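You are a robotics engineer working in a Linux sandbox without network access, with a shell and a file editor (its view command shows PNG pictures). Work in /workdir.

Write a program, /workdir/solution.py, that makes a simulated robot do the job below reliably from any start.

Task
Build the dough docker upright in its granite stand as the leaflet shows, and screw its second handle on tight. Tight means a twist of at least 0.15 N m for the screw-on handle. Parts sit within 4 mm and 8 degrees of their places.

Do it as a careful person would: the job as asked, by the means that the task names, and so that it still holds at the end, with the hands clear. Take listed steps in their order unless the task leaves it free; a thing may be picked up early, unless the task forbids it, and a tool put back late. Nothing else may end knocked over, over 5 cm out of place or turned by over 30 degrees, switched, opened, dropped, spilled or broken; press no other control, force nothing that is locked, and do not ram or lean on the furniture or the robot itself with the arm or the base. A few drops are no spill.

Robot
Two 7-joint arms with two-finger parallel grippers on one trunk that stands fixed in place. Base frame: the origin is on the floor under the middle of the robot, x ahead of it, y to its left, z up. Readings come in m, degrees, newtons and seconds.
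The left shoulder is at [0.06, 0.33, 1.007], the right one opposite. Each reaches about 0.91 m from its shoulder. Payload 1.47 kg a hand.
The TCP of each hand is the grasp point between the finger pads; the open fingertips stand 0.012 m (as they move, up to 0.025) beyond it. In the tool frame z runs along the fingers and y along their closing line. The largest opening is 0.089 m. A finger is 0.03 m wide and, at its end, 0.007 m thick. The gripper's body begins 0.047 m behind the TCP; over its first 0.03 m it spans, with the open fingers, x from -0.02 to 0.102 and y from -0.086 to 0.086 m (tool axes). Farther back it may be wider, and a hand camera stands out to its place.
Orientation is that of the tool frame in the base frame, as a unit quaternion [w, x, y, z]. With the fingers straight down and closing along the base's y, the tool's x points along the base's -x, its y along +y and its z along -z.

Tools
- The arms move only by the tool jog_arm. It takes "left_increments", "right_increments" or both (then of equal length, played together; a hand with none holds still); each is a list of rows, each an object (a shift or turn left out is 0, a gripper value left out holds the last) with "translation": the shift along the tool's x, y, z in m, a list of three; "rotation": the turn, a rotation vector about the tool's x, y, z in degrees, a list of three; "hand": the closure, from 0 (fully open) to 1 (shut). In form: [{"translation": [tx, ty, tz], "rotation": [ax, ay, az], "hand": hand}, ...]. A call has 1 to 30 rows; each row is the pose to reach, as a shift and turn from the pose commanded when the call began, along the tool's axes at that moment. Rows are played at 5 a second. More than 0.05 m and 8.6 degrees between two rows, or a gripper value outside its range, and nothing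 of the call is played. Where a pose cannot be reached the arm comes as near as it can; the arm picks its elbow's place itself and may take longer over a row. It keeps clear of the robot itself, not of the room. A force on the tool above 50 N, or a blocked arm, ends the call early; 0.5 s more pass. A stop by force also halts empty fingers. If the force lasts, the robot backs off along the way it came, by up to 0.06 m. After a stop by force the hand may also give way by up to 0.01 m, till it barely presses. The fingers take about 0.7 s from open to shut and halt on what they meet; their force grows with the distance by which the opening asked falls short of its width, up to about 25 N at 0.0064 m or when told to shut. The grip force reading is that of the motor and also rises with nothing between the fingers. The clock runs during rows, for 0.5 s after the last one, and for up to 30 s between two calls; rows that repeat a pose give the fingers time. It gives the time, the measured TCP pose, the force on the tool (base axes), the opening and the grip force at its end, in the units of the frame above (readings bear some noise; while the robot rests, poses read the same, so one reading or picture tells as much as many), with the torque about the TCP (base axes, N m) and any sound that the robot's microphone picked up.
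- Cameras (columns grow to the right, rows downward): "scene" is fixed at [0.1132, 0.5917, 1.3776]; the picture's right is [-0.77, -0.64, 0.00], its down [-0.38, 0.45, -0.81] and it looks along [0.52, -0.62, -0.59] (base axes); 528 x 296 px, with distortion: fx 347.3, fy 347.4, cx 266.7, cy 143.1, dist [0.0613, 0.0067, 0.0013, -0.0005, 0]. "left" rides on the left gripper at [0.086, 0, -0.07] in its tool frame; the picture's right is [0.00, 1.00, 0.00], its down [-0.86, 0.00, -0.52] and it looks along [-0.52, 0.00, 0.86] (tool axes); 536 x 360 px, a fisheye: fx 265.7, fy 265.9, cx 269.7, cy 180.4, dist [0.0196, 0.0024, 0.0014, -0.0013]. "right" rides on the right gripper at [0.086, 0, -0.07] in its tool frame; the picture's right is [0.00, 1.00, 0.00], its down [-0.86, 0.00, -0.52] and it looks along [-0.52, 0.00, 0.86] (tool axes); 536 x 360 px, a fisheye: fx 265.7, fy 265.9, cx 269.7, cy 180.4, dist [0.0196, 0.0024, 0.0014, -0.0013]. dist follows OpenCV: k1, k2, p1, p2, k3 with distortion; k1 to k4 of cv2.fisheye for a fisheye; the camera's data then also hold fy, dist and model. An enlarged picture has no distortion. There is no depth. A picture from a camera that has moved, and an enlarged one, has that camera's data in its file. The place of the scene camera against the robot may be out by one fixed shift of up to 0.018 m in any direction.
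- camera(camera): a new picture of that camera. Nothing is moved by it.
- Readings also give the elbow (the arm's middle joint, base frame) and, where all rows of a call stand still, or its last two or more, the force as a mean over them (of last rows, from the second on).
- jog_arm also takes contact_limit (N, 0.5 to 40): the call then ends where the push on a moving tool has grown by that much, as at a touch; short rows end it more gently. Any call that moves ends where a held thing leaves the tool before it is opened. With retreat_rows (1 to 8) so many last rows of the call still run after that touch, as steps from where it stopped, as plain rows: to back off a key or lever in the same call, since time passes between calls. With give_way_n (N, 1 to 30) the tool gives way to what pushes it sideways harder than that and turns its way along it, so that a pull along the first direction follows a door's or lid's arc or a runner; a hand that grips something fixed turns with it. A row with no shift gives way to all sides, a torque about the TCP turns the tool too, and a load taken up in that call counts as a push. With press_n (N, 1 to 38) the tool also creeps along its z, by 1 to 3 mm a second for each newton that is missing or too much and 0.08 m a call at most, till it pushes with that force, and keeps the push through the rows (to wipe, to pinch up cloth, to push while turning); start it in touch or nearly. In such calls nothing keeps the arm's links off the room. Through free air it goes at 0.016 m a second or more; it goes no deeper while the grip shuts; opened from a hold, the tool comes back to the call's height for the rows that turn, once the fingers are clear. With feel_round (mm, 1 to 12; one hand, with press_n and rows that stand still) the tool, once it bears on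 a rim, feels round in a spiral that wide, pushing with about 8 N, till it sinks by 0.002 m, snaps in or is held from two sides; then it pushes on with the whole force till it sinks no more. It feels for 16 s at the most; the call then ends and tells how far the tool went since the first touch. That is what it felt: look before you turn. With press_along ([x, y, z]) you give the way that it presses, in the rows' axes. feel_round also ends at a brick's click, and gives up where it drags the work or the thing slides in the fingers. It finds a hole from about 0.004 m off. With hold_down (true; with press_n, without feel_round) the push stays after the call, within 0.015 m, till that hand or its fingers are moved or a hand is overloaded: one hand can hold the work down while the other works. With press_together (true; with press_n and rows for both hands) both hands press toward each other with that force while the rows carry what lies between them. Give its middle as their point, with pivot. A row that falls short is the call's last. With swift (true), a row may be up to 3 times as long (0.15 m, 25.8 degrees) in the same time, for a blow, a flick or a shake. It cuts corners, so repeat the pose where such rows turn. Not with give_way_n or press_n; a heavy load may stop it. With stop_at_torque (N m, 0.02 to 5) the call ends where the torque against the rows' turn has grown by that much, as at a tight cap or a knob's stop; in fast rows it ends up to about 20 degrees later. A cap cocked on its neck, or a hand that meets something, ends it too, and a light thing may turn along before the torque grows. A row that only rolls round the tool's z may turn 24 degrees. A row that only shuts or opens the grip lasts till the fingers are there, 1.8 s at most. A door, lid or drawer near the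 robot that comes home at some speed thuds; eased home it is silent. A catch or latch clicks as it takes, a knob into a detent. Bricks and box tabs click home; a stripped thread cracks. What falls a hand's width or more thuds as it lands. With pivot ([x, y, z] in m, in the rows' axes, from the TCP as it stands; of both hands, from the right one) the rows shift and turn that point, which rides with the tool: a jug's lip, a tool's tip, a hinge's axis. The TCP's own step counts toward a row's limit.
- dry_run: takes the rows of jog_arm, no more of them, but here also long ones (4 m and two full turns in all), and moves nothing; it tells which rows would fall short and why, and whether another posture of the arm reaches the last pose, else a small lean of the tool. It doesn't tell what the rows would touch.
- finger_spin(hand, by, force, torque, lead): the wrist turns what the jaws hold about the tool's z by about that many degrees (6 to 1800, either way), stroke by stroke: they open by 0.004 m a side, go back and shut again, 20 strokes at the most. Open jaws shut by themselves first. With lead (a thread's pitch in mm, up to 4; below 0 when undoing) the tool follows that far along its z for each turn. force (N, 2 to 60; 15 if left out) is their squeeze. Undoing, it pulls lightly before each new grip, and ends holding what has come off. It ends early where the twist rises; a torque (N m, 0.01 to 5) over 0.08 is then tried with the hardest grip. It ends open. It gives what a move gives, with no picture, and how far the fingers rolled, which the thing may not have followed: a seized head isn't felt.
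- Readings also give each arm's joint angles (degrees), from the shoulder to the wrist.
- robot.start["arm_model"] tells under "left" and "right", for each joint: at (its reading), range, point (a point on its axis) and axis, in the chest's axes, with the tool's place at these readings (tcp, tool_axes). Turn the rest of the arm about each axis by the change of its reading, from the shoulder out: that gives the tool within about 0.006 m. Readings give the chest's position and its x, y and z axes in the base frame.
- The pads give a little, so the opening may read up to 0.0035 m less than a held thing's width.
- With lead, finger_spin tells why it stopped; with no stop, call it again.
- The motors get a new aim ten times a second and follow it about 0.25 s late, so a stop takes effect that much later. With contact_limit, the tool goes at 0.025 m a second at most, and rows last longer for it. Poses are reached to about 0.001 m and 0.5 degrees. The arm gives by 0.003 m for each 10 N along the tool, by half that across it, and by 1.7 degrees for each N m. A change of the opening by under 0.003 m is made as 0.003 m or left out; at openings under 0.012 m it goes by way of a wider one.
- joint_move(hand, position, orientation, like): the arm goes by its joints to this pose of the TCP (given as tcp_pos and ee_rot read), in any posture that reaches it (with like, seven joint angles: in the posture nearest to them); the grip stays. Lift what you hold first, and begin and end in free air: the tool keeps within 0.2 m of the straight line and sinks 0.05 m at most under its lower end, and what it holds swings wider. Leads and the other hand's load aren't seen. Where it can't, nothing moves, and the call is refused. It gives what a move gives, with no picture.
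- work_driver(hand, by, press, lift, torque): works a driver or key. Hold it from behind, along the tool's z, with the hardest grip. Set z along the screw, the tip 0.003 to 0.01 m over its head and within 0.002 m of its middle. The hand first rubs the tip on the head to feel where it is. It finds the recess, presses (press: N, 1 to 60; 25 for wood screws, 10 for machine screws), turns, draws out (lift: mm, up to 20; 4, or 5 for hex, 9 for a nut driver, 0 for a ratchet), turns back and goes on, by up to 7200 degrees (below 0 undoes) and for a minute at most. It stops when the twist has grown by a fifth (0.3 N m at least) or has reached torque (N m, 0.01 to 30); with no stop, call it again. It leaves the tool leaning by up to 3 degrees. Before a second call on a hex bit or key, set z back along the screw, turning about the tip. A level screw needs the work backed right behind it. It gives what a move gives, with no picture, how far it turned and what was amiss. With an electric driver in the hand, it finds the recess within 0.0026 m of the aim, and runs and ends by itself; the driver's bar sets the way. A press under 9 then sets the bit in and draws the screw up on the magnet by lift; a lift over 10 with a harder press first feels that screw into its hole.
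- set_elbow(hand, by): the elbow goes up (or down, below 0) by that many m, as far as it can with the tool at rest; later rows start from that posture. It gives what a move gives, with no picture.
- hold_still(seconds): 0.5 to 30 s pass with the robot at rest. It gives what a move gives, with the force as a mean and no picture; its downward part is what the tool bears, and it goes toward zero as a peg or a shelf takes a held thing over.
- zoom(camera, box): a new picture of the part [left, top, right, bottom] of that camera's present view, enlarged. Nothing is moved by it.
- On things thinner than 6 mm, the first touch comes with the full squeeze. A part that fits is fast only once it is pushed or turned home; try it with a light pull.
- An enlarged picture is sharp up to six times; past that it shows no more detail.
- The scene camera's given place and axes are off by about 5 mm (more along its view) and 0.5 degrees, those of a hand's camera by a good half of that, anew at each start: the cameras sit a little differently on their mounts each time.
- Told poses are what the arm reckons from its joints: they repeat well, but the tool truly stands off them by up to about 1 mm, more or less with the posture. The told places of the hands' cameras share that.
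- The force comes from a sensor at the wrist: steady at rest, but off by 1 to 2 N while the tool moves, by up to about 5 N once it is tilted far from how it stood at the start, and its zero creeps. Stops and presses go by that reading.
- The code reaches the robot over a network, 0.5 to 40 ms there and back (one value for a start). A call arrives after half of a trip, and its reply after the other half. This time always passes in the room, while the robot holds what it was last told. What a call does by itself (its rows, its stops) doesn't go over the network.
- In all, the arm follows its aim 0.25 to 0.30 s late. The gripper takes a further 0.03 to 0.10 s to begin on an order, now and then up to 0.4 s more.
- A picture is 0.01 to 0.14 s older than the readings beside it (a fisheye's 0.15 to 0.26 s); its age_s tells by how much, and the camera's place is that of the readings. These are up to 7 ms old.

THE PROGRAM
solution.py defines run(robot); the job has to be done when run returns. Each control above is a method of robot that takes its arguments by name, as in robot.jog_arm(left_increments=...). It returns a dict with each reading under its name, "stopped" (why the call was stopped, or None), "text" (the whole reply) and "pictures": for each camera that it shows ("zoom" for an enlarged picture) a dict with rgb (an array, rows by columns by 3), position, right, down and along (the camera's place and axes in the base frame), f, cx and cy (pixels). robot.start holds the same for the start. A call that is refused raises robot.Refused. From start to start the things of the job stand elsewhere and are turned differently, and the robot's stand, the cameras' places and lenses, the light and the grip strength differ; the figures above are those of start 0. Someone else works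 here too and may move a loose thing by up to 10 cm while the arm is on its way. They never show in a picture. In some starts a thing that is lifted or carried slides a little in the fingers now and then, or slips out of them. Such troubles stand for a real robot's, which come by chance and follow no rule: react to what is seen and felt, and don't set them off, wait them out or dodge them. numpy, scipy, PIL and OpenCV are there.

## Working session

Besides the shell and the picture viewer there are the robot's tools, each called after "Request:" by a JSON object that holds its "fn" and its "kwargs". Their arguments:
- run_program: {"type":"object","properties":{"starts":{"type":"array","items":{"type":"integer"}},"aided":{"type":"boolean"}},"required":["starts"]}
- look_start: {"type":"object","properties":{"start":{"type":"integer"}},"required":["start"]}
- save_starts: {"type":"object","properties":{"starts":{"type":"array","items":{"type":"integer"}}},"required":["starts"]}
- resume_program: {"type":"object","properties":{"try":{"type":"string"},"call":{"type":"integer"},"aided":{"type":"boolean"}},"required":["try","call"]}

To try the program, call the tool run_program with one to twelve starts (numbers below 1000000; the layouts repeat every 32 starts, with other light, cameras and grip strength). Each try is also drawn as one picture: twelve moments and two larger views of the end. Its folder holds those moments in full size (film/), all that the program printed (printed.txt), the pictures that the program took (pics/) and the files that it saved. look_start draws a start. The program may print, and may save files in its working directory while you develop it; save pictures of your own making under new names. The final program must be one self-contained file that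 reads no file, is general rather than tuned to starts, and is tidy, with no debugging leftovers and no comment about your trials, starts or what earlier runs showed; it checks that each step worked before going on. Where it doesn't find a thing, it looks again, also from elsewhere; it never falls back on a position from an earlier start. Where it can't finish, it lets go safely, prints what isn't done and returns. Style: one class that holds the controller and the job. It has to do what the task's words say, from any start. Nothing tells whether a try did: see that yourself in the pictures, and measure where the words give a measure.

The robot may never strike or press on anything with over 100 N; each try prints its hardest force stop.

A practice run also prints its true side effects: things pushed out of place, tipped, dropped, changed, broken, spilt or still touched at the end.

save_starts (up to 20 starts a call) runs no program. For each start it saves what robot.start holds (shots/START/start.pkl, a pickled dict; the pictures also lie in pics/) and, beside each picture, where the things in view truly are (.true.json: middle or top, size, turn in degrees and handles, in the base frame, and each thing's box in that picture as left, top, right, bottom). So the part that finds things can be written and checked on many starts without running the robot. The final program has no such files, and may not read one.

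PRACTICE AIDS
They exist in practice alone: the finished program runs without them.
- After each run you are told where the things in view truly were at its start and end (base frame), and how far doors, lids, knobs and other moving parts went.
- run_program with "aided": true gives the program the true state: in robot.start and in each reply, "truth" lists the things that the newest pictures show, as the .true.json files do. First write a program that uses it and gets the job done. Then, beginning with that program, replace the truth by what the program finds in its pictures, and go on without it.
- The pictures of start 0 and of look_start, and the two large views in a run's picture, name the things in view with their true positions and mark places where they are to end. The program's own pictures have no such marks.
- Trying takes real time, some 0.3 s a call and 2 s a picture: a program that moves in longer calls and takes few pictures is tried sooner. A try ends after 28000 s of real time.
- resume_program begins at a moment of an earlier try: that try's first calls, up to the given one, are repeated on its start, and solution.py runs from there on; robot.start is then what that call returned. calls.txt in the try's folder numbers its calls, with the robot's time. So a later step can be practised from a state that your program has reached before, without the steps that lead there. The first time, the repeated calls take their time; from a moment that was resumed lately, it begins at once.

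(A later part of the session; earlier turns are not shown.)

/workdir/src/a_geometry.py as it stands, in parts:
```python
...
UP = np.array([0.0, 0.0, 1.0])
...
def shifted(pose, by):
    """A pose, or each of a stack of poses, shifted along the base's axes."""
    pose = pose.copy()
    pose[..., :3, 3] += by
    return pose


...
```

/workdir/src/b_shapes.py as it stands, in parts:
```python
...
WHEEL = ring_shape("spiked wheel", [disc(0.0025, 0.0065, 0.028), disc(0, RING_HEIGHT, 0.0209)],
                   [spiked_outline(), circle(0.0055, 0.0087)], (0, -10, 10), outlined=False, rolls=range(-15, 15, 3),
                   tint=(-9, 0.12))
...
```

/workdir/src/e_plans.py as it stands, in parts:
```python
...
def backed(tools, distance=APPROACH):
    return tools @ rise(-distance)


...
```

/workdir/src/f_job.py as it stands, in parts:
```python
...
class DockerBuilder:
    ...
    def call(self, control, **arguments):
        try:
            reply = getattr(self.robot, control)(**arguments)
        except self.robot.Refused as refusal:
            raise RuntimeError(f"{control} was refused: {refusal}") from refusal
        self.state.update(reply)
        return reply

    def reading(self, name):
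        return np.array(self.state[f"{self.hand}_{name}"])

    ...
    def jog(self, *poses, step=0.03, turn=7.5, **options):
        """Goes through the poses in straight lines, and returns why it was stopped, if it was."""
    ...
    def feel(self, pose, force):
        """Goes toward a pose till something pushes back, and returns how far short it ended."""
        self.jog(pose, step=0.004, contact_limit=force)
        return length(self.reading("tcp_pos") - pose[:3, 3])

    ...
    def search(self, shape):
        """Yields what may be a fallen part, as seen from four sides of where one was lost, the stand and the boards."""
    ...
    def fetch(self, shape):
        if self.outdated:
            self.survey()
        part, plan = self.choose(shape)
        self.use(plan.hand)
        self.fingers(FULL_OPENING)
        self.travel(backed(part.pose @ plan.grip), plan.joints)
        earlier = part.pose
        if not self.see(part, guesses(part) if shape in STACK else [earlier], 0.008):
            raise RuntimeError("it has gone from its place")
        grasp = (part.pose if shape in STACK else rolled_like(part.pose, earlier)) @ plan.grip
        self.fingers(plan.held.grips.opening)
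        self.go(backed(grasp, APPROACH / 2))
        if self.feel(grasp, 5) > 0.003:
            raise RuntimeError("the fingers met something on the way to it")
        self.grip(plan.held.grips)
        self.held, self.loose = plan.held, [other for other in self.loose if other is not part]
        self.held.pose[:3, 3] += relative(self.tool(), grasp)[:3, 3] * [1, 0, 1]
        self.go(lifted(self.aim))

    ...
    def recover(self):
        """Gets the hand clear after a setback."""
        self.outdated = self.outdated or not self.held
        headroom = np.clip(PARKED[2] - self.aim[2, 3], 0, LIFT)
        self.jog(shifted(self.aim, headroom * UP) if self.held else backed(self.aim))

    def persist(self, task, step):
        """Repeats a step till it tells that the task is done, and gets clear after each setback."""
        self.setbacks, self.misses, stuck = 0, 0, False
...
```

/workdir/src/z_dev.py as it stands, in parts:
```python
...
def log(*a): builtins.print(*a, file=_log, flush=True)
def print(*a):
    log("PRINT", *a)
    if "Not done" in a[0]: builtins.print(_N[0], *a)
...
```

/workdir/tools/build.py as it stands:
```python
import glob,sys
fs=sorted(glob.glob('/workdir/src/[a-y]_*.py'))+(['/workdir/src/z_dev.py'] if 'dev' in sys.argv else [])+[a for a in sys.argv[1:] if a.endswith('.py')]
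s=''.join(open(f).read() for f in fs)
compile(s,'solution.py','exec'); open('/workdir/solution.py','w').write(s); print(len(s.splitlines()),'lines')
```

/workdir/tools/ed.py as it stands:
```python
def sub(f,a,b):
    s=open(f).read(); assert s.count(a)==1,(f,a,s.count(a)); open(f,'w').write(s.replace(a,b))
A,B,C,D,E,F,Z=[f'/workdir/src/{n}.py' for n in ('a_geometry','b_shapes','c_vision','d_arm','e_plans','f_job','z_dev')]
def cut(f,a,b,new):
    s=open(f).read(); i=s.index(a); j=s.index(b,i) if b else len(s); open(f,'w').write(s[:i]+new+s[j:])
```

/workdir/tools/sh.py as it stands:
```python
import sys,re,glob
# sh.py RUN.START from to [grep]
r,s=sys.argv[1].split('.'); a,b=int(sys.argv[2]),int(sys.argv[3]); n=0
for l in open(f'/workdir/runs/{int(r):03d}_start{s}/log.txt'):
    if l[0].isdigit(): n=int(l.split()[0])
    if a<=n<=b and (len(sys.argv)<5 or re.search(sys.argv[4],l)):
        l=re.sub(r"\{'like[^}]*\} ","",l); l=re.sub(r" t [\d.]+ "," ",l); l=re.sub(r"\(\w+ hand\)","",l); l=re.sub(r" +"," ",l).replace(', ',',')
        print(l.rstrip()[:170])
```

Request:
{"fn": "run_program", "kwargs": {"starts": [0,33,67], "aided": true}}

```text
start 0: the program ran to its end; ended at 442 s after 353 calls; force stops 0; side effects: none; picture: runs/029_start0/film.png
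truly, at the start (base frame, m): granite stand middle [0.675, -0.051, 0.761], turned -86.0 degrees; docker axle middle [0.751, -0.55, 0.853], turned -85.0 degrees; spiked wheel middle [0.483, 0.24, 0.752], turned -150.0 degrees; red spacer middle [0.532, -0.293, 0.752], turned -134.0 degrees; spiked wheel middle [0.566, 0.241, 0.752], turned -178.0 degrees; red spacer middle [0.63, -0.279, 0.749], turned 176.0 degrees; spiked wheel middle [0.535, 0.326, 0.752], turned -92.0 degrees; red spacer middle [0.651, -0.335, 0.752], turned 122.0 degrees; spiked wheel middle [0.632, 0.114, 0.752], turned -18.0 degrees; red spacer middle [0.639, -0.495, 0.752], turned -32.0 degrees; spiked wheel middle [0.694, 0.228, 0.752], turned 126.0 degrees; red spacer middle [0.483, -0.55, 0.75], turned -75.0 degrees; spiked wheel middle [0.649, 0.323, 0.752], turned -95.0 degrees; red spacer middle [0.489, -0.445, 0.752], turned -21.0 degrees; spiked wheel middle [0.778, 0.225, 0.752], turned 170.0 degrees; steel collar middle [0.645, -0.403, 0.752], turned 79.0 degrees
truly, at the end (base frame, m): granite stand middle [0.675, -0.051, 0.761], turned -86.0 degrees; docker axle middle [0.751, -0.55, 0.853], turned -85.0 degrees; spiked wheel middle [0.483, 0.24, 0.752], turned -150.0 degrees; red spacer middle [0.532, -0.293, 0.752], turned -134.0 degrees; spiked wheel middle [0.566, 0.241, 0.752], turned -178.0 degrees; red spacer middle [0.63, -0.279, 0.749], turned 176.0 degrees; spiked wheel middle [0.54, 0.323, 0.752], turned -88.0 degrees; red spacer middle [0.651, -0.335, 0.752], turned 122.0 degrees; spiked wheel middle [0.632, 0.114, 0.752], turned -18.0 degrees; red spacer middle [0.639, -0.495, 0.752], turned -32.0 degrees; spiked wheel middle [0.694, 0.228, 0.752], turned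 126.0 degrees; red spacer middle [0.483, -0.55, 0.75], turned -75.0 degrees; spiked wheel middle [0.648, 0.322, 0.752], turned -95.0 degrees; red spacer middle [0.489, -0.445, 0.752], turned -21.0 degrees; spiked wheel middle [0.778, 0.225, 0.752], turned 170.0 degrees; steel collar middle [0.645, -0.403, 0.752], turned 79.0 degrees
15 15 0.0093 dz 0.2 F 0.6 | 0.0: w 54.7>54.7 F0 T1 z30 | 1.5: w 54.4>54.4 F0 T1 z30 | 3.0: w 54.4>54.4 F0 T0 z30 | 4.0: w 46.4>41.6 F6 T0 z-0
15 0 0.004 dz 0.2 F 0.3 | 0.0: w 56.0>56.0 F0 T0 z31 | 1.5: w 56.0>56.0 F0 T0 z30 | 3.0: w 56.0>56.0 F-0 T0 z30 | 4.0: w 56.0>56.0 F0 T1 z31
8 15 0.0093 dz 0.2 F 0.4 | 0.0: w 54.4>54.4 F1 T0 z30 | 1.5: w 54.4>54.4 F0 T0 z31 | 3.0: w 54.4>54.4 F0 T0 z31 | 4.0: w 45.1>41.9 F9 T0 z-0
25 0 0.004 dz 0.2 F 0.6 | 0.0: w 56.0>56.0 F0 T0 z30 | 1.5: w 56.0>56.0 F0 T0 z30 | 3.0: w 56.0>56.0 F1 T2 z31 | 4.0: w 40.8>43.2 F2 T0 z-0
25 15 0.008 dz 0.1 F 0.9 | 0.0: w 54.4>54.4 F1 T0 z30 | 1.5: w 54.4>54.4 F1 T1 z31 | 3.0: w 54.4>54.4 F0 T0 z30 | 4.0: w 54.4>54.4 F0 T1 z31

start 33: the program ran to its end; ended at 448 s after 353 calls; force stops 0; side effects: none; picture: runs/029_start33/film.png
truly, at the start (base frame, m): granite stand middle [0.642, 0.01, 0.761], turned 27.0 degrees; docker axle middle [0.725, -0.256, 0.853], turned 148.0 degrees; spiked wheel middle [0.455, 0.217, 0.752], turned 129.0 degrees; red spacer middle [0.605, -0.303, 0.752], turned -101.0 degrees; spiked wheel middle [0.49, 0.315, 0.752], turned -90.0 degrees; red spacer middle [0.449, -0.309, 0.752], turned 28.0 degrees; spiked wheel middle [0.424, 0.406, 0.751], turned -20.0 degrees; red spacer middle [0.506, -0.4, 0.752], turned -63.0 degrees; spiked wheel middle [0.55, 0.207, 0.752], turned -57.0 degrees; red spacer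 middle [0.591, -0.451, 0.75], turned 97.0 degrees; spiked wheel middle [0.566, 0.309, 0.752], turned 167.0 degrees; red spacer middle [0.634, -0.205, 0.752], turned -120.0 degrees; spiked wheel middle [0.524, 0.434, 0.752], turned 49.0 degrees; red spacer middle [0.595, -0.4, 0.752], turned 44.0 degrees; spiked wheel middle [0.67, 0.377, 0.752], turned -32.0 degrees; steel collar middle [0.433, -0.395, 0.752], turned -134.0 degrees
truly, at the end (base frame, m): granite stand middle [0.642, 0.01, 0.761], turned 27.0 degrees; docker axle middle [0.725, -0.256, 0.853], turned 148.0 degrees; spiked wheel middle [0.455, 0.217, 0.752], turned 129.0 degrees; red spacer middle [0.605, -0.303, 0.752], turned -101.0 degrees; spiked wheel middle [0.479, 0.317, 0.752], turned -88.0 degrees; red spacer middle [0.449, -0.309, 0.752], turned 28.0 degrees; spiked wheel middle [0.424, 0.406, 0.751], turned -20.0 degrees; red spacer middle [0.506, -0.4, 0.752], turned -63.0 degrees; spiked wheel middle [0.55, 0.207, 0.752], turned -57.0 degrees; red spacer middle [0.591, -0.451, 0.75], turned 97.0 degrees; spiked wheel middle [0.566, 0.309, 0.752], turned 167.0 degrees; red spacer middle [0.634, -0.205, 0.752], turned -120.0 degrees; spiked wheel middle [0.524, 0.434, 0.752], turned 49.0 degrees; red spacer middle [0.595, -0.4, 0.752], turned 44.0 degrees; spiked wheel middle [0.67, 0.377, 0.752], turned -32.0 degrees; steel collar middle [0.433, -0.395, 0.752], turned -134.0 degrees
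15 15 0.0093 dz 0.3 F 0.9 | 0.0: w 54.3>54.3 F0 T0 z30 | 1.5: w 54.3>54.3 F1 T0 z31 | 3.0: w 54.3>54.3 F0 T0 z30 | 4.0: w 40.4>41.6 F11 T0 z-0
15 0 0.004 dz 0.1 F 0.6 | 0.0: w 56.0>56.0 F1 T1 z31 | 1.5: w 56.0>56.0 F0 T0 z31 | 3.0: w 56.0>56.0 F0 T0 z30 | 4.0: w 56.0>56.0 F1 T1 z31
8 15 0.0093 dz 0.3 F 0.6 | 0.0: w 54.3>54.3 F1 T1 z30 | 1.5: w 54.3>54.3 F0 T0 z30 | 3.0: w 54.3>54.3 F1 T2 z31 | 4.0: w 54.3>54.3 F0 T0 z30
25 0 0.004 dz 0.2 F 0.5 | 0.0: w 56.0>56.0 F1 T0 z30 | 1.5: w 56.0>56.0 F0 T0 z30 | 3.0: w 56.0>56.0 F0 T0 z30 | 4.0: w 55.6>55.6 F1 T1 z31
25 15 0.008 dz -0.0 F 0.9 | 0.0: w 54.3>54.3 F1 T1 z30 | 1.5: w 54.3>54.3 F0 T0 z31 | 3.0: w 54.3>54.3 F1 T0 z30 | 4.0: w 54.3>54.3 F1 T0 z31

start 67: the program ran to its end; ended at 66 s after 34 calls; force stops 0; side effects: none; picture: runs/029_start67/film.png
truly, at the start (base frame, m): granite stand middle [0.705, -0.113, 0.761], turned -120.0 degrees; docker axle middle [0.893, -0.352, 0.845], turned 176.0 degrees; spiked wheel middle [0.525, 0.153, 0.751], turned -76.0 degrees; red spacer middle [0.552, -0.465, 0.752], turned 117.0 degrees; spiked wheel middle [0.621, 0.307, 0.752], turned -131.0 degrees; red spacer middle [0.538, -0.403, 0.752], turned 33.0 degrees; spiked wheel middle [0.525, 0.333, 0.751], turned -50.0 degrees; red spacer middle [0.678, -0.541, 0.752], turned -117.0 degrees; spiked wheel middle [0.702, 0.097, 0.752], turned -79.0 degrees; red spacer middle [0.689, -0.279, 0.75], turned -70.0 degrees; spiked wheel middle [0.733, 0.198, 0.752], turned 13.0 degrees; red spacer middle [0.641, -0.371, 0.752], turned 83.0 degrees; spiked wheel middle [0.747, 0.312, 0.752], turned 3.0 degrees; red spacer middle [0.634, -0.468, 0.752], turned -169.0 degrees; spiked wheel middle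 [0.828, 0.17, 0.752], turned -165.0 degrees; steel collar middle [0.545, -0.55, 0.751], turned -173.0 degrees
truly, at the end (base frame, m): granite stand middle [0.705, -0.113, 0.761], turned -120.0 degrees; docker axle middle [0.893, -0.352, 0.845], turned 176.0 degrees; spiked wheel middle [0.525, 0.153, 0.751], turned -76.0 degrees; red spacer middle [0.552, -0.465, 0.752], turned 117.0 degrees; spiked wheel middle [0.621, 0.307, 0.752], turned -131.0 degrees; red spacer middle [0.538, -0.403, 0.752], turned 33.0 degrees; spiked wheel middle [0.525, 0.333, 0.751], turned -50.0 degrees; red spacer middle [0.678, -0.541, 0.752], turned -117.0 degrees; spiked wheel middle [0.702, 0.097, 0.752], turned -79.0 degrees; red spacer middle [0.689, -0.279, 0.75], turned -70.0 degrees; spiked wheel middle [0.733, 0.198, 0.752], turned 13.0 degrees; red spacer middle [0.641, -0.371, 0.752], turned 83.0 degrees; spiked wheel middle [0.747, 0.312, 0.752], turned 3.0 degrees; red spacer middle [0.634, -0.468, 0.752], turned -169.0 degrees; spiked wheel middle [0.828, 0.17, 0.752], turned -165.0 degrees; steel collar middle [0.545, -0.55, 0.751], turned -173.0 degrees
15 15 0.0093 nofit
15 0 0.004 nofit
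8 15 0.0093 nofit
25 0 0.004 nofit
25 15 0.008 nofit
```

```bash
cd /workdir/tools; cat > e_a2.py <<'E'
from ed import *
sub(F,'''        if self.feel(grasp, 5) > 0.003:
''','''        # A wheel's teeth are thin, so the fingers go right down to what it lies on.
        if self.feel(shifted(grasp, -0.0015 * UP * (shape is WHEEL)), 5) > 0.003:
''')
sub(F,'''        self.jog(shifted(self.aim, headroom * UP) if self.held else backed(self.aim))
''','''        self.jog(shifted(self.aim, headroom * UP) if self.held else backed(self.aim))
        if abs(self.reading("joint angles")[2]) > 45:
            self.call("set_elbow", hand=self.hand, by=0.3)
''')
E
python e_a2.py; cd ..; python tools/sh.py 24.97 470 530 | cut -c1-150
```

```text
470 jog_arm r {'n': 2} [0.4335,0.0258,0.828] q [48,18,2,120,-31,42,103] w 0.0461 F [-0.4,-0.2,0.2] Tz 0.03
471 jog_arm r {'n': 1,'hand': 0.0} [0.4337,0.0257,0.8278] q [48,18,2,120,-31,42,103] w 0.0887 F [-0.4,-0.2,0.2] Tz 0.03
472 joint_move r [0.4851,-0.0046,0.8907] q [39,10,1,121,-16,38,52] w 0.0887 F [-0.4,-0.2,0.0] Tz 0.02
473 hold_still r {} [0.485,-0.0045,0.8904] q [39,10,1,121,-16,38,52] w 0.0887 F [-0.33,-0.13,0.0] Tz 0.01
474 zoom right {'box': [196,122,329,255]}
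 best_fit screw-on handle [0.4747 0.0003 0.7478] sup 0.67 tilt 86.6 hd -154.8
 settled screw-on handle [0.4794 0.0001 0.7558] sup 0.48 tilt 86.1 hd 175.0
 > plan_pick screw-on handle w 0.026 right cost 1.43 tilt 40 at [-0.0127 0. 0.0722] cpu 1.1
475 joint_move r [0.4121,0.0423,0.8121] q [62,27,2,115,-57,60,-48] w 0.0887 F [-0.5,-0.5,0.4] Tz 0.1
476 hold_still r {} [0.4123,0.0421,0.8121] q [62,27,2,115,-57,60,-48] w 0.0887 F [-0.55,-0.26,0.26] Tz 0.08
477 zoom right {'box': [217,127,318,228]}
 best_fit screw-on handle [ 0.4798 -0.0007 0.7565] sup 0.50 tilt 85.3 hd 134.8
 settled screw-on handle [ 0.48 -0.0008 0.7566] sup 0.51 tilt 84.9 hd 138.5
478 jog_arm r {'n': 1,'hand': 0.48} [0.4123,0.0421,0.8121] q [62,27,2,115,-57,60,-48] w 0.0461 F [-0.5,-0.3,0.3] Tz 0.08
479 jog_arm r {'n': 2} [0.4312,0.0295,0.7944] q [59,28,0,116,-59,55,-47] w 0.0461 F [-0.4,-0.3,0.4] Tz 0.06
480 jog_arm r {'contact_limit': 5,'n': 8} [0.4489,0.0175,0.7728] q [58,31,-1,116,-62,52,-46] w 0.0461 F [-0.3,-0.1,0.3] Tz 0.05
481 jog_arm r {'n': 1,'hand': 0.85} [0.4489,0.0178,0.7729] q [58,31,-1,116,-62,52,-46] w 0.0259 F [-0.2,0.1,0.4] Tz 0.04
482 jog_arm r {'n': 2} [0.435,0.0255,0.8307] q [58,23,1,117,-58,57,-52] w 0.0259 F [-0.3,-0.2,-0.3] Tz 0.05
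 > plan_delivery final True cost 0.27 place [0.6422 0.0089 0.9585] q [ 23. 7. -0. 110. 39. 35. -60.] cpu 0.3
483 joint_move r [0.6109,-0.0392,1.0432] q [22,7,1,110,38,34,-60] w 0.0259 F [-0.2,-0.7,-0.8] Tz 0.01
484 hold_still r {} [0.6107,-0.0388,1.0429] q [23,7,1,110,38,35,-60] w 0.0259 F [-0.26,-0.64,-0.85] Tz 0.01
485 zoom right {'box': [180,120,357,296]}
 in_fingers screw-on handle [ 0.6212 -0.0227 1.0062] sup 0.91 tilt 0.3 hd 57.4
 level_fit spiked wheel [0.6426 0.009 0.935 ] sup 0.59 tilt 0.0 hd 26.6 ERR [0.6 0. 1. ] T0 Y-123.0
486 jog_arm r {'n': 2} [0.6315,-0.0076,1.042] q [24,13,2,103,36,34,-56] w 0.0259 F [-0.1,-0.4,-0.9] Tz 0.02
487 jog_arm r {'n': 13} [0.6267,0.0192,1.0422] q [62,32,-27,75,-27,66,82] w 0.0259 F [-0.6,-0.5,-0.2] Tz 0.09
488 hold_still r {} [0.6267,0.0191,1.0421] q [62,32,-27,75,-27,66,82] w 0.0259 F [-0.61,-0.14,-0.35] Tz 0.05
489 jog_arm r {'n': 12} [0.6314,-0.0067,1.0432] q [21,13,5,103,34,34,-55] w 0.0259 F [-0.4,-0.8,-0.6] Tz 0.02
490 jog_arm r {'contact_limit': 3,'n': 6} [0.6323,-0.0068,1.0294] q [21,14,5,104,35,32,-56] w 0.0259 F [-0.2,-0.6,0.4] Tz 0.04 STOP stopped in row 6 :
491 jog_arm r {'press_n': 5,'press_along': [-0.64,-0.01,0.77],'n': 13} [0.6269,0.0192,1.0293] q [64,32,-29,77,-26,64,83] w 0.0259 F [-0.1,0.0,4.9] Tz 
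492 jog_arm r {'n': 1} [0.6264,0.0188,1.0294] q [64,32,-29,77,-26,64,83] w 0.0259 F [0.3,0.2,2.7] Tz 0.08
493 jog_arm r {'n': 1} [0.6264,0.0189,1.0303] q [64,32,-29,77,-26,65,82] w 0.0259 F [-0.5,-0.1,-0.5] Tz 0.05
494 jog_arm r {'n': 1} [0.6265,0.0186,1.0342] q [64,32,-29,76,-26,65,82] w 0.0259 F [-0.4,-0.3,-0.6] Tz 0.05
495 hold_still r {} [0.6265,0.0186,1.0337] q [64,32,-29,76,-26,65,82] w 0.0259 F [-0.36,-0.26,-0.56] Tz 0.05
PRINT screw-on handle: the thread didn't take
496 jog_arm r {'n': 3} [0.6264,0.0188,1.0931] q [62,32,-29,67,-24,73,77] w 0.0259 F [-0.7,0.0,-0.6] Tz 0.05
 > plan_delivery final True cost 0.41 place [0.6426 0.009 0.9585] q [ 14. 22. -0. 86. 42. 66. -89.] cpu 0.3
497 joint_move r [0.5894,-0.0555,1.2021] q [18,14,-6,72,40,83,-76] w 0.0259 F [0.1,-0.5,-1.0] Tz 0.01
498 joint_move r [0.6386,-0.0554,1.0422] q [13,22,0,86,42,66,-89] w 0.0259 F [-0.8,-0.5,-0.4] Tz -0.07
499 hold_still r {} [0.6389,-0.0557,1.0423] q [13,22,0,86,42,66,-89] w 0.0259 F [-0.4,-0.68,-0.83] Tz -0.03
500 zoom right {'box': [183,111,353,281]}
 in_fingers screw-on handle [ 0.6401 -0.0369 1.0054] sup 0.89 tilt 0.3 hd 87.1
 level_fit spiked wheel [0.6432 0.0088 0.935 ] sup 0.65 tilt 0.0 hd 25.8 ERR [ 0.2 -0.2 1. ] T0 Y-124.0
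501 jog_arm r {'n': 2} [0.6415,-0.0088,1.0425] q [17,25,2,82,41,63,-84] w 0.0259 F [-0.2,-0.7,-1.0] Tz -0.01
502 jog_arm r {'n': 13} [0.626,0.0108,1.0415] q [61,17,-28,99,-28,38,57] w 0.0259 F [-0.3,-0.3,-0.6] Tz 0.03
503 hold_still r {} [0.626,0.0106,1.0417] q [61,17,-28,99,-28,38,57] w 0.0259 F [-0.36,-0.27,-0.62] Tz 0.04
504 jog_arm r {'n': 12} [0.6417,-0.0077,1.0423] q [16,25,2,82,41,63,-84] w 0.0259 F [-0.2,-0.7,-1.0] Tz -0.01
505 jog_arm r {'contact_limit': 3,'n': 6} [0.642,-0.0077,1.03] q [16,25,3,83,41,61,-86] w 0.0259 F [-0.2,-0.8,0.0] Tz 0.02 STOP stopped in row 6 : the
506 jog_arm r {'press_n': 5,'press_along': [-0.64,-0.01,0.77],'n': 13} [0.627,0.0105,1.0297] q [67,18,-35,101,-26,34,57] w 0.0259 F [-0.1,-0.1,5.9] Tz
507 jog_arm r {'n': 1} [0.6266,0.0102,1.0298] q [67,18,-35,101,-26,34,57] w 0.0259 F [0.0,0.0,3.1] Tz 0.07
508 jog_arm r {'n': 1} [0.6268,0.0097,1.0309] q [67,18,-34,100,-26,35,56] w 0.0259 F [-0.4,-0.5,-0.6] Tz 0.06
509 jog_arm r {'n': 1} [0.6265,0.0096,1.0342] q [67,18,-34,100,-25,36,56] w 0.0259 F [-0.4,-0.3,-0.8] Tz 0.05
510 hold_still r {} [0.6266,0.0096,1.0339] q [67,18,-34,100,-25,36,56] w 0.0259 F [-0.45,-0.33,-0.77] Tz 0.04
PRINT screw-on handle: the thread didn't take
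511 jog_arm r {'n': 3} [0.6266,0.0093,1.0935] q [66,16,-33,93,-23,44,52] w 0.0259 F [-0.3,-0.4,-0.8] Tz 0.05
 > plan_delivery final True cost 0.36 place [0.6432 0.0088 0.9585] q [ 23. 6. -0. 111. 38. 35. -60.] cpu 0.3
512 joint_move r [0.6079,-0.0443,1.1222] q [26,4,-4,101,31,45,-51] w 0.0259 F [-0.1,-0.6,-1.1] Tz 0.03
513 joint_move r [0.6077,-0.0445,1.0423] q [25,6,-2,111,39,35,-61] w 0.0259 F [-0.2,-0.8,-0.9] Tz 0.04
514 hold_still r {} [0.6079,-0.0446,1.0427] q [25,6,-2,111,39,35,-61] w 0.0259 F [-0.06,-0.58,-0.79] Tz 0.03
515 zoom right {'box': [183,112,354,283]}
 in_fingers screw-on handle [ 0.6181 -0.0293 1.0054] sup 0.90 tilt 0.3 hd 57.3
 level_fit spiked wheel [0.643 0.009 0.935] sup 0.66 tilt 0.0 hd 25.0 ERR [-0. -1. 1.] T0 Y-125.0
516 jog_arm r {'n': 2} [0.6315,-0.0068,1.0429] q [27,13,-2,102,35,35,-55] w 0.0259 F [-0.8,-0.7,-0.8] Tz -0.04
517 jog_arm r {'n': 13} [0.6272,0.0194,1.0428] q [64,32,-30,75,-24,66,81] w 0.0259 F [-0.4,-0.4,-0.4] Tz 0.06
518 hold_still r {} [0.6268,0.0199,1.0425] q [64,32,-30,75,-25,66,81] w 0.0259 F [-0.49,-0.25,-0.59] Tz 0.06
519 jog_arm r {'n': 13} [0.6317,-0.0079,1.0429] q [24,13,2,102,34,35,-55] w 0.0259 F [-0.2,-0.6,-0.8] Tz 0.01
520 jog_arm r {'contact_limit': 3,'n': 6} [0.6328,-0.0077,1.0309] q [23,14,2,103,35,33,-56] w 0.0259 F [-0.2,-0.4,0.4] Tz 0.01 STOP stopped in row 6 :
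521 jog_arm r {'press_n': 5,'press_along': [-0.63,-0.0,0.77],'n': 13} [0.6259,0.02,1.0304] q [65,32,-31,78,-25,63,83] w 0.0259 F [0.1,0.2,5.1] Tz 0.04
522 jog_arm r {'n': 1} [0.6259,0.02,1.0306] q [65,32,-31,77,-24,64,82] w 0.0259 F [-0.2,-0.1,2.6] Tz 0.05
523 jog_arm r {'n': 1} [0.6256,0.02,1.032] q [65,32,-31,77,-24,64,82] w 0.0259 F [-0.2,-0.3,-0.6] Tz 0.05
524 jog_arm r {'n': 1} [0.626,0.019,1.0352] q [65,32,-31,76,-24,65,81] w 0.0259 F [-0.5,-0.2,-0.6] Tz 0.06
525 hold_still r {} [0.626,0.0191,1.0348] q [65,32,-31,76,-24,65,81] w 0.0259 F [-0.49,-0.18,-0.55] Tz 0.06
PRINT screw-on handle: the thread didn't take
526 jog_arm r {'n': 3} [0.6252,0.0198,1.0944] q [63,32,-30,67,-23,73,76] w 0.0259 F [-0.1,-0.1,-1.1] Tz 0.03
 > plan_delivery final True cost 0.88 place [0.643 0.009 0.9585] q [ 14. 22. -0. 85. 42. 66. -89.] cpu 0.4
527 joint_move r [0.5887,-0.0541,1.2029] q [14,14,-1,72,38,82,-75] w 0.0259 F [-0.2,-0.6,-1.2] Tz -0.01
528 joint_move r [0.639,-0.054,1.0426] q [13,22,1,86,41,65,-89] w 0.0259 F [-0.6,-0.4,-0.8] Tz -0.05
529 hold_still r {} [0.6393,-0.0542,1.0431] q [13,22,1,86,41,65,-88] w 0.0259 F [-0.34,-0.51,-1.02] Tz -0.03
530 zoom right {'box': [181,112,353,283]}
 in_fingers screw-on handle [ 0.6407 -0.0363 1.0053] sup 0.89 tilt 0.4 hd 87.1
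 level_fit spiked wheel [0.6434 0.0094 0.935 ] sup 0.67 tilt 0.0 hd 25.5 ERR [ 0.4 -0.6 1. ] T0 Y-124.0
```

```bash
cd /workdir; python tools/sh.py 24.97 530 680 'PRINT|in_fing|level_fit|press_n|contact|plan_|twist' | cut -c1-140 | head -70; for d in runs/02[234]_start*; do echo -n "$d: "; grep -E "press_n.: 5" -B1 $d/log.txt | grep contact | sed -E 's/.* t [0-9.]+ (\[[^]]*\]).*/\1/' | tr '\n' ' ' | cut -c1-100; grep -c "didn't take" $d/log.txt; done | awk '$NF>0'
```

```text
 in_fingers screw-on handle [ 0.6407 -0.0363 1.0053] sup 0.89 tilt 0.4 hd 87.1
 level_fit spiked wheel [0.6434 0.0094 0.935 ] sup 0.67 tilt 0.0 hd 25.5 ERR [ 0.4 -0.6 1. ] T0 Y-124.0
535 jog_arm r {'contact_limit': 3,'n': 6} [0.6413,-0.0077,1.0316] q [16,25,4,83,40,61,-84] w 0.0259 F [-0.3,-0.6,0.2] Tz 0.0 STOP stopped in
536 jog_arm r {'press_n': 5,'press_along': [-0.63,-0.01,0.77],'n': 13} [0.6258,0.0127,1.0314] q [64,18,-31,100,-26,36,57] w 0.0259 F [0.2,-0
PRINT screw-on handle: the thread didn't take
 > plan_delivery final True cost 0.33 place [0.6434 0.0094 0.9585] q [ 23. 6. -0. 110. 37. 35. -59.] cpu 0.3
 in_fingers screw-on handle [ 0.6188 -0.0285 1.0047] sup 0.88 tilt 0.4 hd 57.3
 level_fit spiked wheel [0.6432 0.0091 0.935 ] sup 0.69 tilt 0.0 hd 24.7 ERR [ 0.2 -0.9 1. ] T0 Y-125.0
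550 jog_arm r {'contact_limit': 3,'n': 6} [0.6346,-0.0075,1.0325] q [22,14,4,102,34,34,-55] w 0.0259 F [-0.2,-0.6,0.4] Tz 0.03 STOP stopped 
551 jog_arm r {'press_n': 5,'press_along': [-0.63,-0.01,0.78],'n': 13} [0.6265,0.0181,1.032] q [63,32,-28,77,-26,64,82] w 0.0259 F [0.3,-0.3
PRINT screw-on handle: the thread didn't take
 > plan_delivery final True cost 0.51 place [0.6432 0.0091 0.9585] q [ 18. 13. 0. 99. 41. 50. -76.] cpu 0.3
 in_fingers screw-on handle [ 0.6292 -0.0343 1.0053] sup 0.90 tilt 0.4 hd 72.1
 level_fit spiked wheel [0.6433 0.0091 0.935 ] sup 0.71 tilt 0.0 hd 24.6 ERR [ 0.3 -0.9 1. ] T0 Y-125.0
565 jog_arm r {'contact_limit': 3,'n': 6} [0.6367,-0.0071,1.0331] q [18,18,4,94,38,47,-72] w 0.0259 F [-0.4,-0.6,0.0] Tz -0.01 STOP stopped 
566 jog_arm r {'press_n': 5,'press_along': [-0.63,-0.0,0.78],'n': 13} [0.6271,0.0163,1.0326] q [64,24,-30,90,-27,50,71] w 0.0259 F [-0.2,0.5
PRINT screw-on handle: the thread didn't take
 > plan_delivery final True cost 0.54 place [0.6433 0.0091 0.9585] q [ 12. 36. 0. 63. 39. 83. -95.] cpu 0.4
 in_fingers screw-on handle [ 0.6523 -0.0352 1.0049] sup 0.88 tilt 0.6 hd 101.7
 level_fit spiked wheel [0.6431 0.0093 0.935 ] sup 0.71 tilt 0.0 hd 24.3 ERR [ 0.1 -0.7 1. ] T0 Y-126.0
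580 jog_arm r {'contact_limit': 3,'n': 6} [0.6473,-0.0054,1.0335] q [14,36,4,64,37,78,-92] w 0.0259 F [-0.1,-0.5,-0.1] Tz -0.02 STOP stopped
581 jog_arm r {'press_n': 5,'press_along': [-0.62,-0.01,0.78],'n': 13} [0.6287,0.0056,1.0331] q [58,14,-27,106,-17,25,34] w 0.0259 F [-0.2,0
PRINT screw-on handle: the thread didn't take
 > plan_delivery final False cost 1.11 place [ 0.5114 -0.076 0.74 ] q [ 42. 11. 0. 126. -56. 46. 114.] cpu 0.6
 in_fingers screw-on handle [ 0.512 -0.0759 0.8327] sup 0.92 tilt 1.1 hd -30.0
592 jog_arm r {'contact_limit': 2.5,'n': 16} [0.4976,-0.068,0.8159] q [42,18,-1,126,-62,40,122] w 0.0259 F [-0.7,0.3,0.1] Tz 0.03 STOP stopp
 > plan_pick screw-on handle w 0.026 right cost 0.62 tilt 30 at [-0.0044 0. 0.0646] cpu 3.2
606 jog_arm r {'contact_limit': 5,'n': 8} [0.4972,-0.0684,0.8042] q [41,19,-3,126,-52,35,112] w 0.0461 F [-0.5,-0.1,0.1] Tz 0.04
 > plan_delivery final True cost 0.08 place [0.6431 0.0093 0.9585] q [ 28. 9. -0. 106. 12. 36. -22.] cpu 0.3
 in_fingers screw-on handle [ 0.6093 -0.0204 1.0051] sup 0.80 tilt 0.1 hd 41.7
 level_fit spiked wheel [0.643 0.0095 0.935 ] sup 0.74 tilt 0.0 hd 24.1 ERR [ 0. -0.5 1. ] T0 Y-126.0
616 jog_arm r {'contact_limit': 3,'n': 6} [0.6399,0.007,1.0215] q [27,18,2,96,10,37,-19] w 0.0259 F [-0.6,-0.2,0.3] Tz 0.01 STOP stopped in 
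617 jog_arm r {'press_n': 5,'press_along': [-0.5,-0.0,0.87],'n': 13} [0.6396,0.0128,1.0213] q [52,44,-23,54,-15,82,86] w 0.0259 F [-1.3,0.1,
 > turn_down twist 0.01 borne 0 tight False cpu 0.1
 > turn_down twist 0.00 borne 0 tight False cpu 0.1
 > turn_down twist 0.06 borne 0 tight False cpu 0.1
 > turn_down twist 0.03 borne 0 tight False cpu 0.1
 > turn_down twist 0.01 borne 0 tight False cpu 0.1
 > turn_down twist 0.04 borne 0 tight False cpu 0.1
 > turn_down twist 0.02 borne 0 tight False cpu 0.0
 > turn_down twist 0.02 borne 0 tight False cpu 0.1
 > turn_down twist -0.02 borne 0 tight False cpu 0.1
 > turn_down twist 0.03 borne 0 tight False cpu 0.0
 > turn_down twist 0.04 borne 0 tight False cpu 0.1
 > turn_down twist 0.00 borne 0 tight False cpu 0.1
 > turn_down twist 0.01 borne 0 tight False cpu 0.1
 > turn_down twist 0.02 borne 0 tight False cpu 0.1
runs/022_start40: [0.6429, 0.0097, 1.022] 
runs/022_start43: [0.7214, 0.0299, 1.0202] [0.7223, 0.031, 1.0183] [0.7177, 0.0298, 1.0225] [0.7214, 0.0309, 1.01] 
1
runs/022_start44: [0.5507, -0.0646, 1.0233] 
runs/022_start47: [0.7261, 0.0248, 1.0209] [0.7257, 0.0246, 1.0219] [0.7229, 0.0228, 1.0222] [0.7248, 0.0238, 1.0205] 
5
runs/022_start64: [0.6746, -0.0519, 1.0112] 
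runs/022_start65: [0.6395, 0.0096, 1.0222] 
runs/022_start66: [0.5932, -0.0866, 1.0251] 
runs/022_start67: [0.7025, -0.1153, 1.0231] 
runs/022_start73: [0.6847, 0.0954, 1.0225] 
runs/022_start74: [0.6038, -0.0467, 1.0224] 
runs/022_start77: [0.6382, -0.038, 1.0232] 
runs/023_start43: [0.7211, 0.0311, 1.0216] 
runs/023_start47: [0.7249, 0.0233, 1.026] 
runs/023_start68: [0.5607, 0.0486, 1.0223] 
runs/023_start69: [0.625, 0.0593, 1.0267] 
runs/023_start71: [0.5307, 0.0737, 1.0235] 
runs/023_start72: [0.6415, 0.0118, 1.0252] 
runs/023_start75: [0.7211, 0.0313, 1.0222] 
runs/023_start76: [0.552, -0.0649, 1.0228] 
runs/023_start78: [0.6436, -0.1804, 1.0258] 
runs/023_start79: [0.7245, 0.0227, 1.0214] 
runs/023_start99: [0.7017, -0.1151, 1.0241] 
runs/024_start101: [0.6272, 0.0545, 1.0222] 
runs/024_start102: [0.5862, 0.05, 1.0254] 
runs/024_start105: [0.6884, 0.0949, 1.0135] 
runs/024_start106: [0.6035, -0.0461, 1.0222] 
runs/024_start110: [0.6451, -0.1779, 1.0262] 
runs/024_start47: [0.7242, 0.0242, 1.0222] 
runs/024_start70: [0.5881, 0.0485, 1.0227] 
runs/024_start97: [0.6323, -0.0068, 1.0294] [0.642, -0.0077, 1.03] [0.6328, -0.0077, 1.0309] [0.6413, -0.0077, 1.0316]
7
runs/024_start98: [0.593, -0.0874, 1.0222] 
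runs/024_start99: [0.7023, -0.1175, 1.022] 
```

```bash
cd /workdir; cat > tools/t41.py <<'E'
import glob,re,collections
rows=collections.defaultdict(list)
for d in sorted(glob.glob('/workdir/runs/0[123][0-9]_start*')):
    try: L=open(d+'/log.txt').read().split('\n')
    except Exception: continue
    cur=None
    for i,l in enumerate(L):
        m=re.search(r"plan_pick screw.* w (\S+) (\w+) cost \S+ tilt (\d+) at \[(.*?)\]",l)
        if m: at=[float(x) for x in m[4].split()]; cur=(int(m[3]),round((at[0]**2+at[1]**2)**.5*1000),round(at[2]*1000))
        if "'press_n': 5" in l and cur:
            fail=any("didn't take" in x for x in L[i:i+10])
            rows[cur].append(d.split('/')[-1].replace('_start','.')[1:]+l.split()[2]+'X' if fail else 'o')
for k in sorted(rows): print(k,rows[k].count('o'),[x for x in rows[k] if x!='o'])
E
python tools/t41.py
```

```text
(0, 0, 66) 6 []
(10, 2, 54) 3 []
(10, 2, 66) 9 []
(20, 3, 65) 23 []
(30, 4, 41) 1 []
(30, 4, 53) 1 []
(30, 4, 65) 10 ['22.47lX', '22.47lX', '22.47lX', '22.47lX']
(30, 7, 70) 0 ['22.43lX']
(40, 6, 64) 0 ['22.47lX']
(40, 13, 72) 0 ['24.97rX', '24.97rX', '24.97rX', '24.97rX', '24.97rX', '24.97rX', '24.97rX']
```

```bash
cd /workdir; python tools/build.py dev; python tools/unused.py; awk 'length>120' src/[a-f]*.py; cp -r src old/src_ctx10a
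```

```text
1606 lines
unused method __init__
unused os
record fields unread []
self attrs unread set()
```

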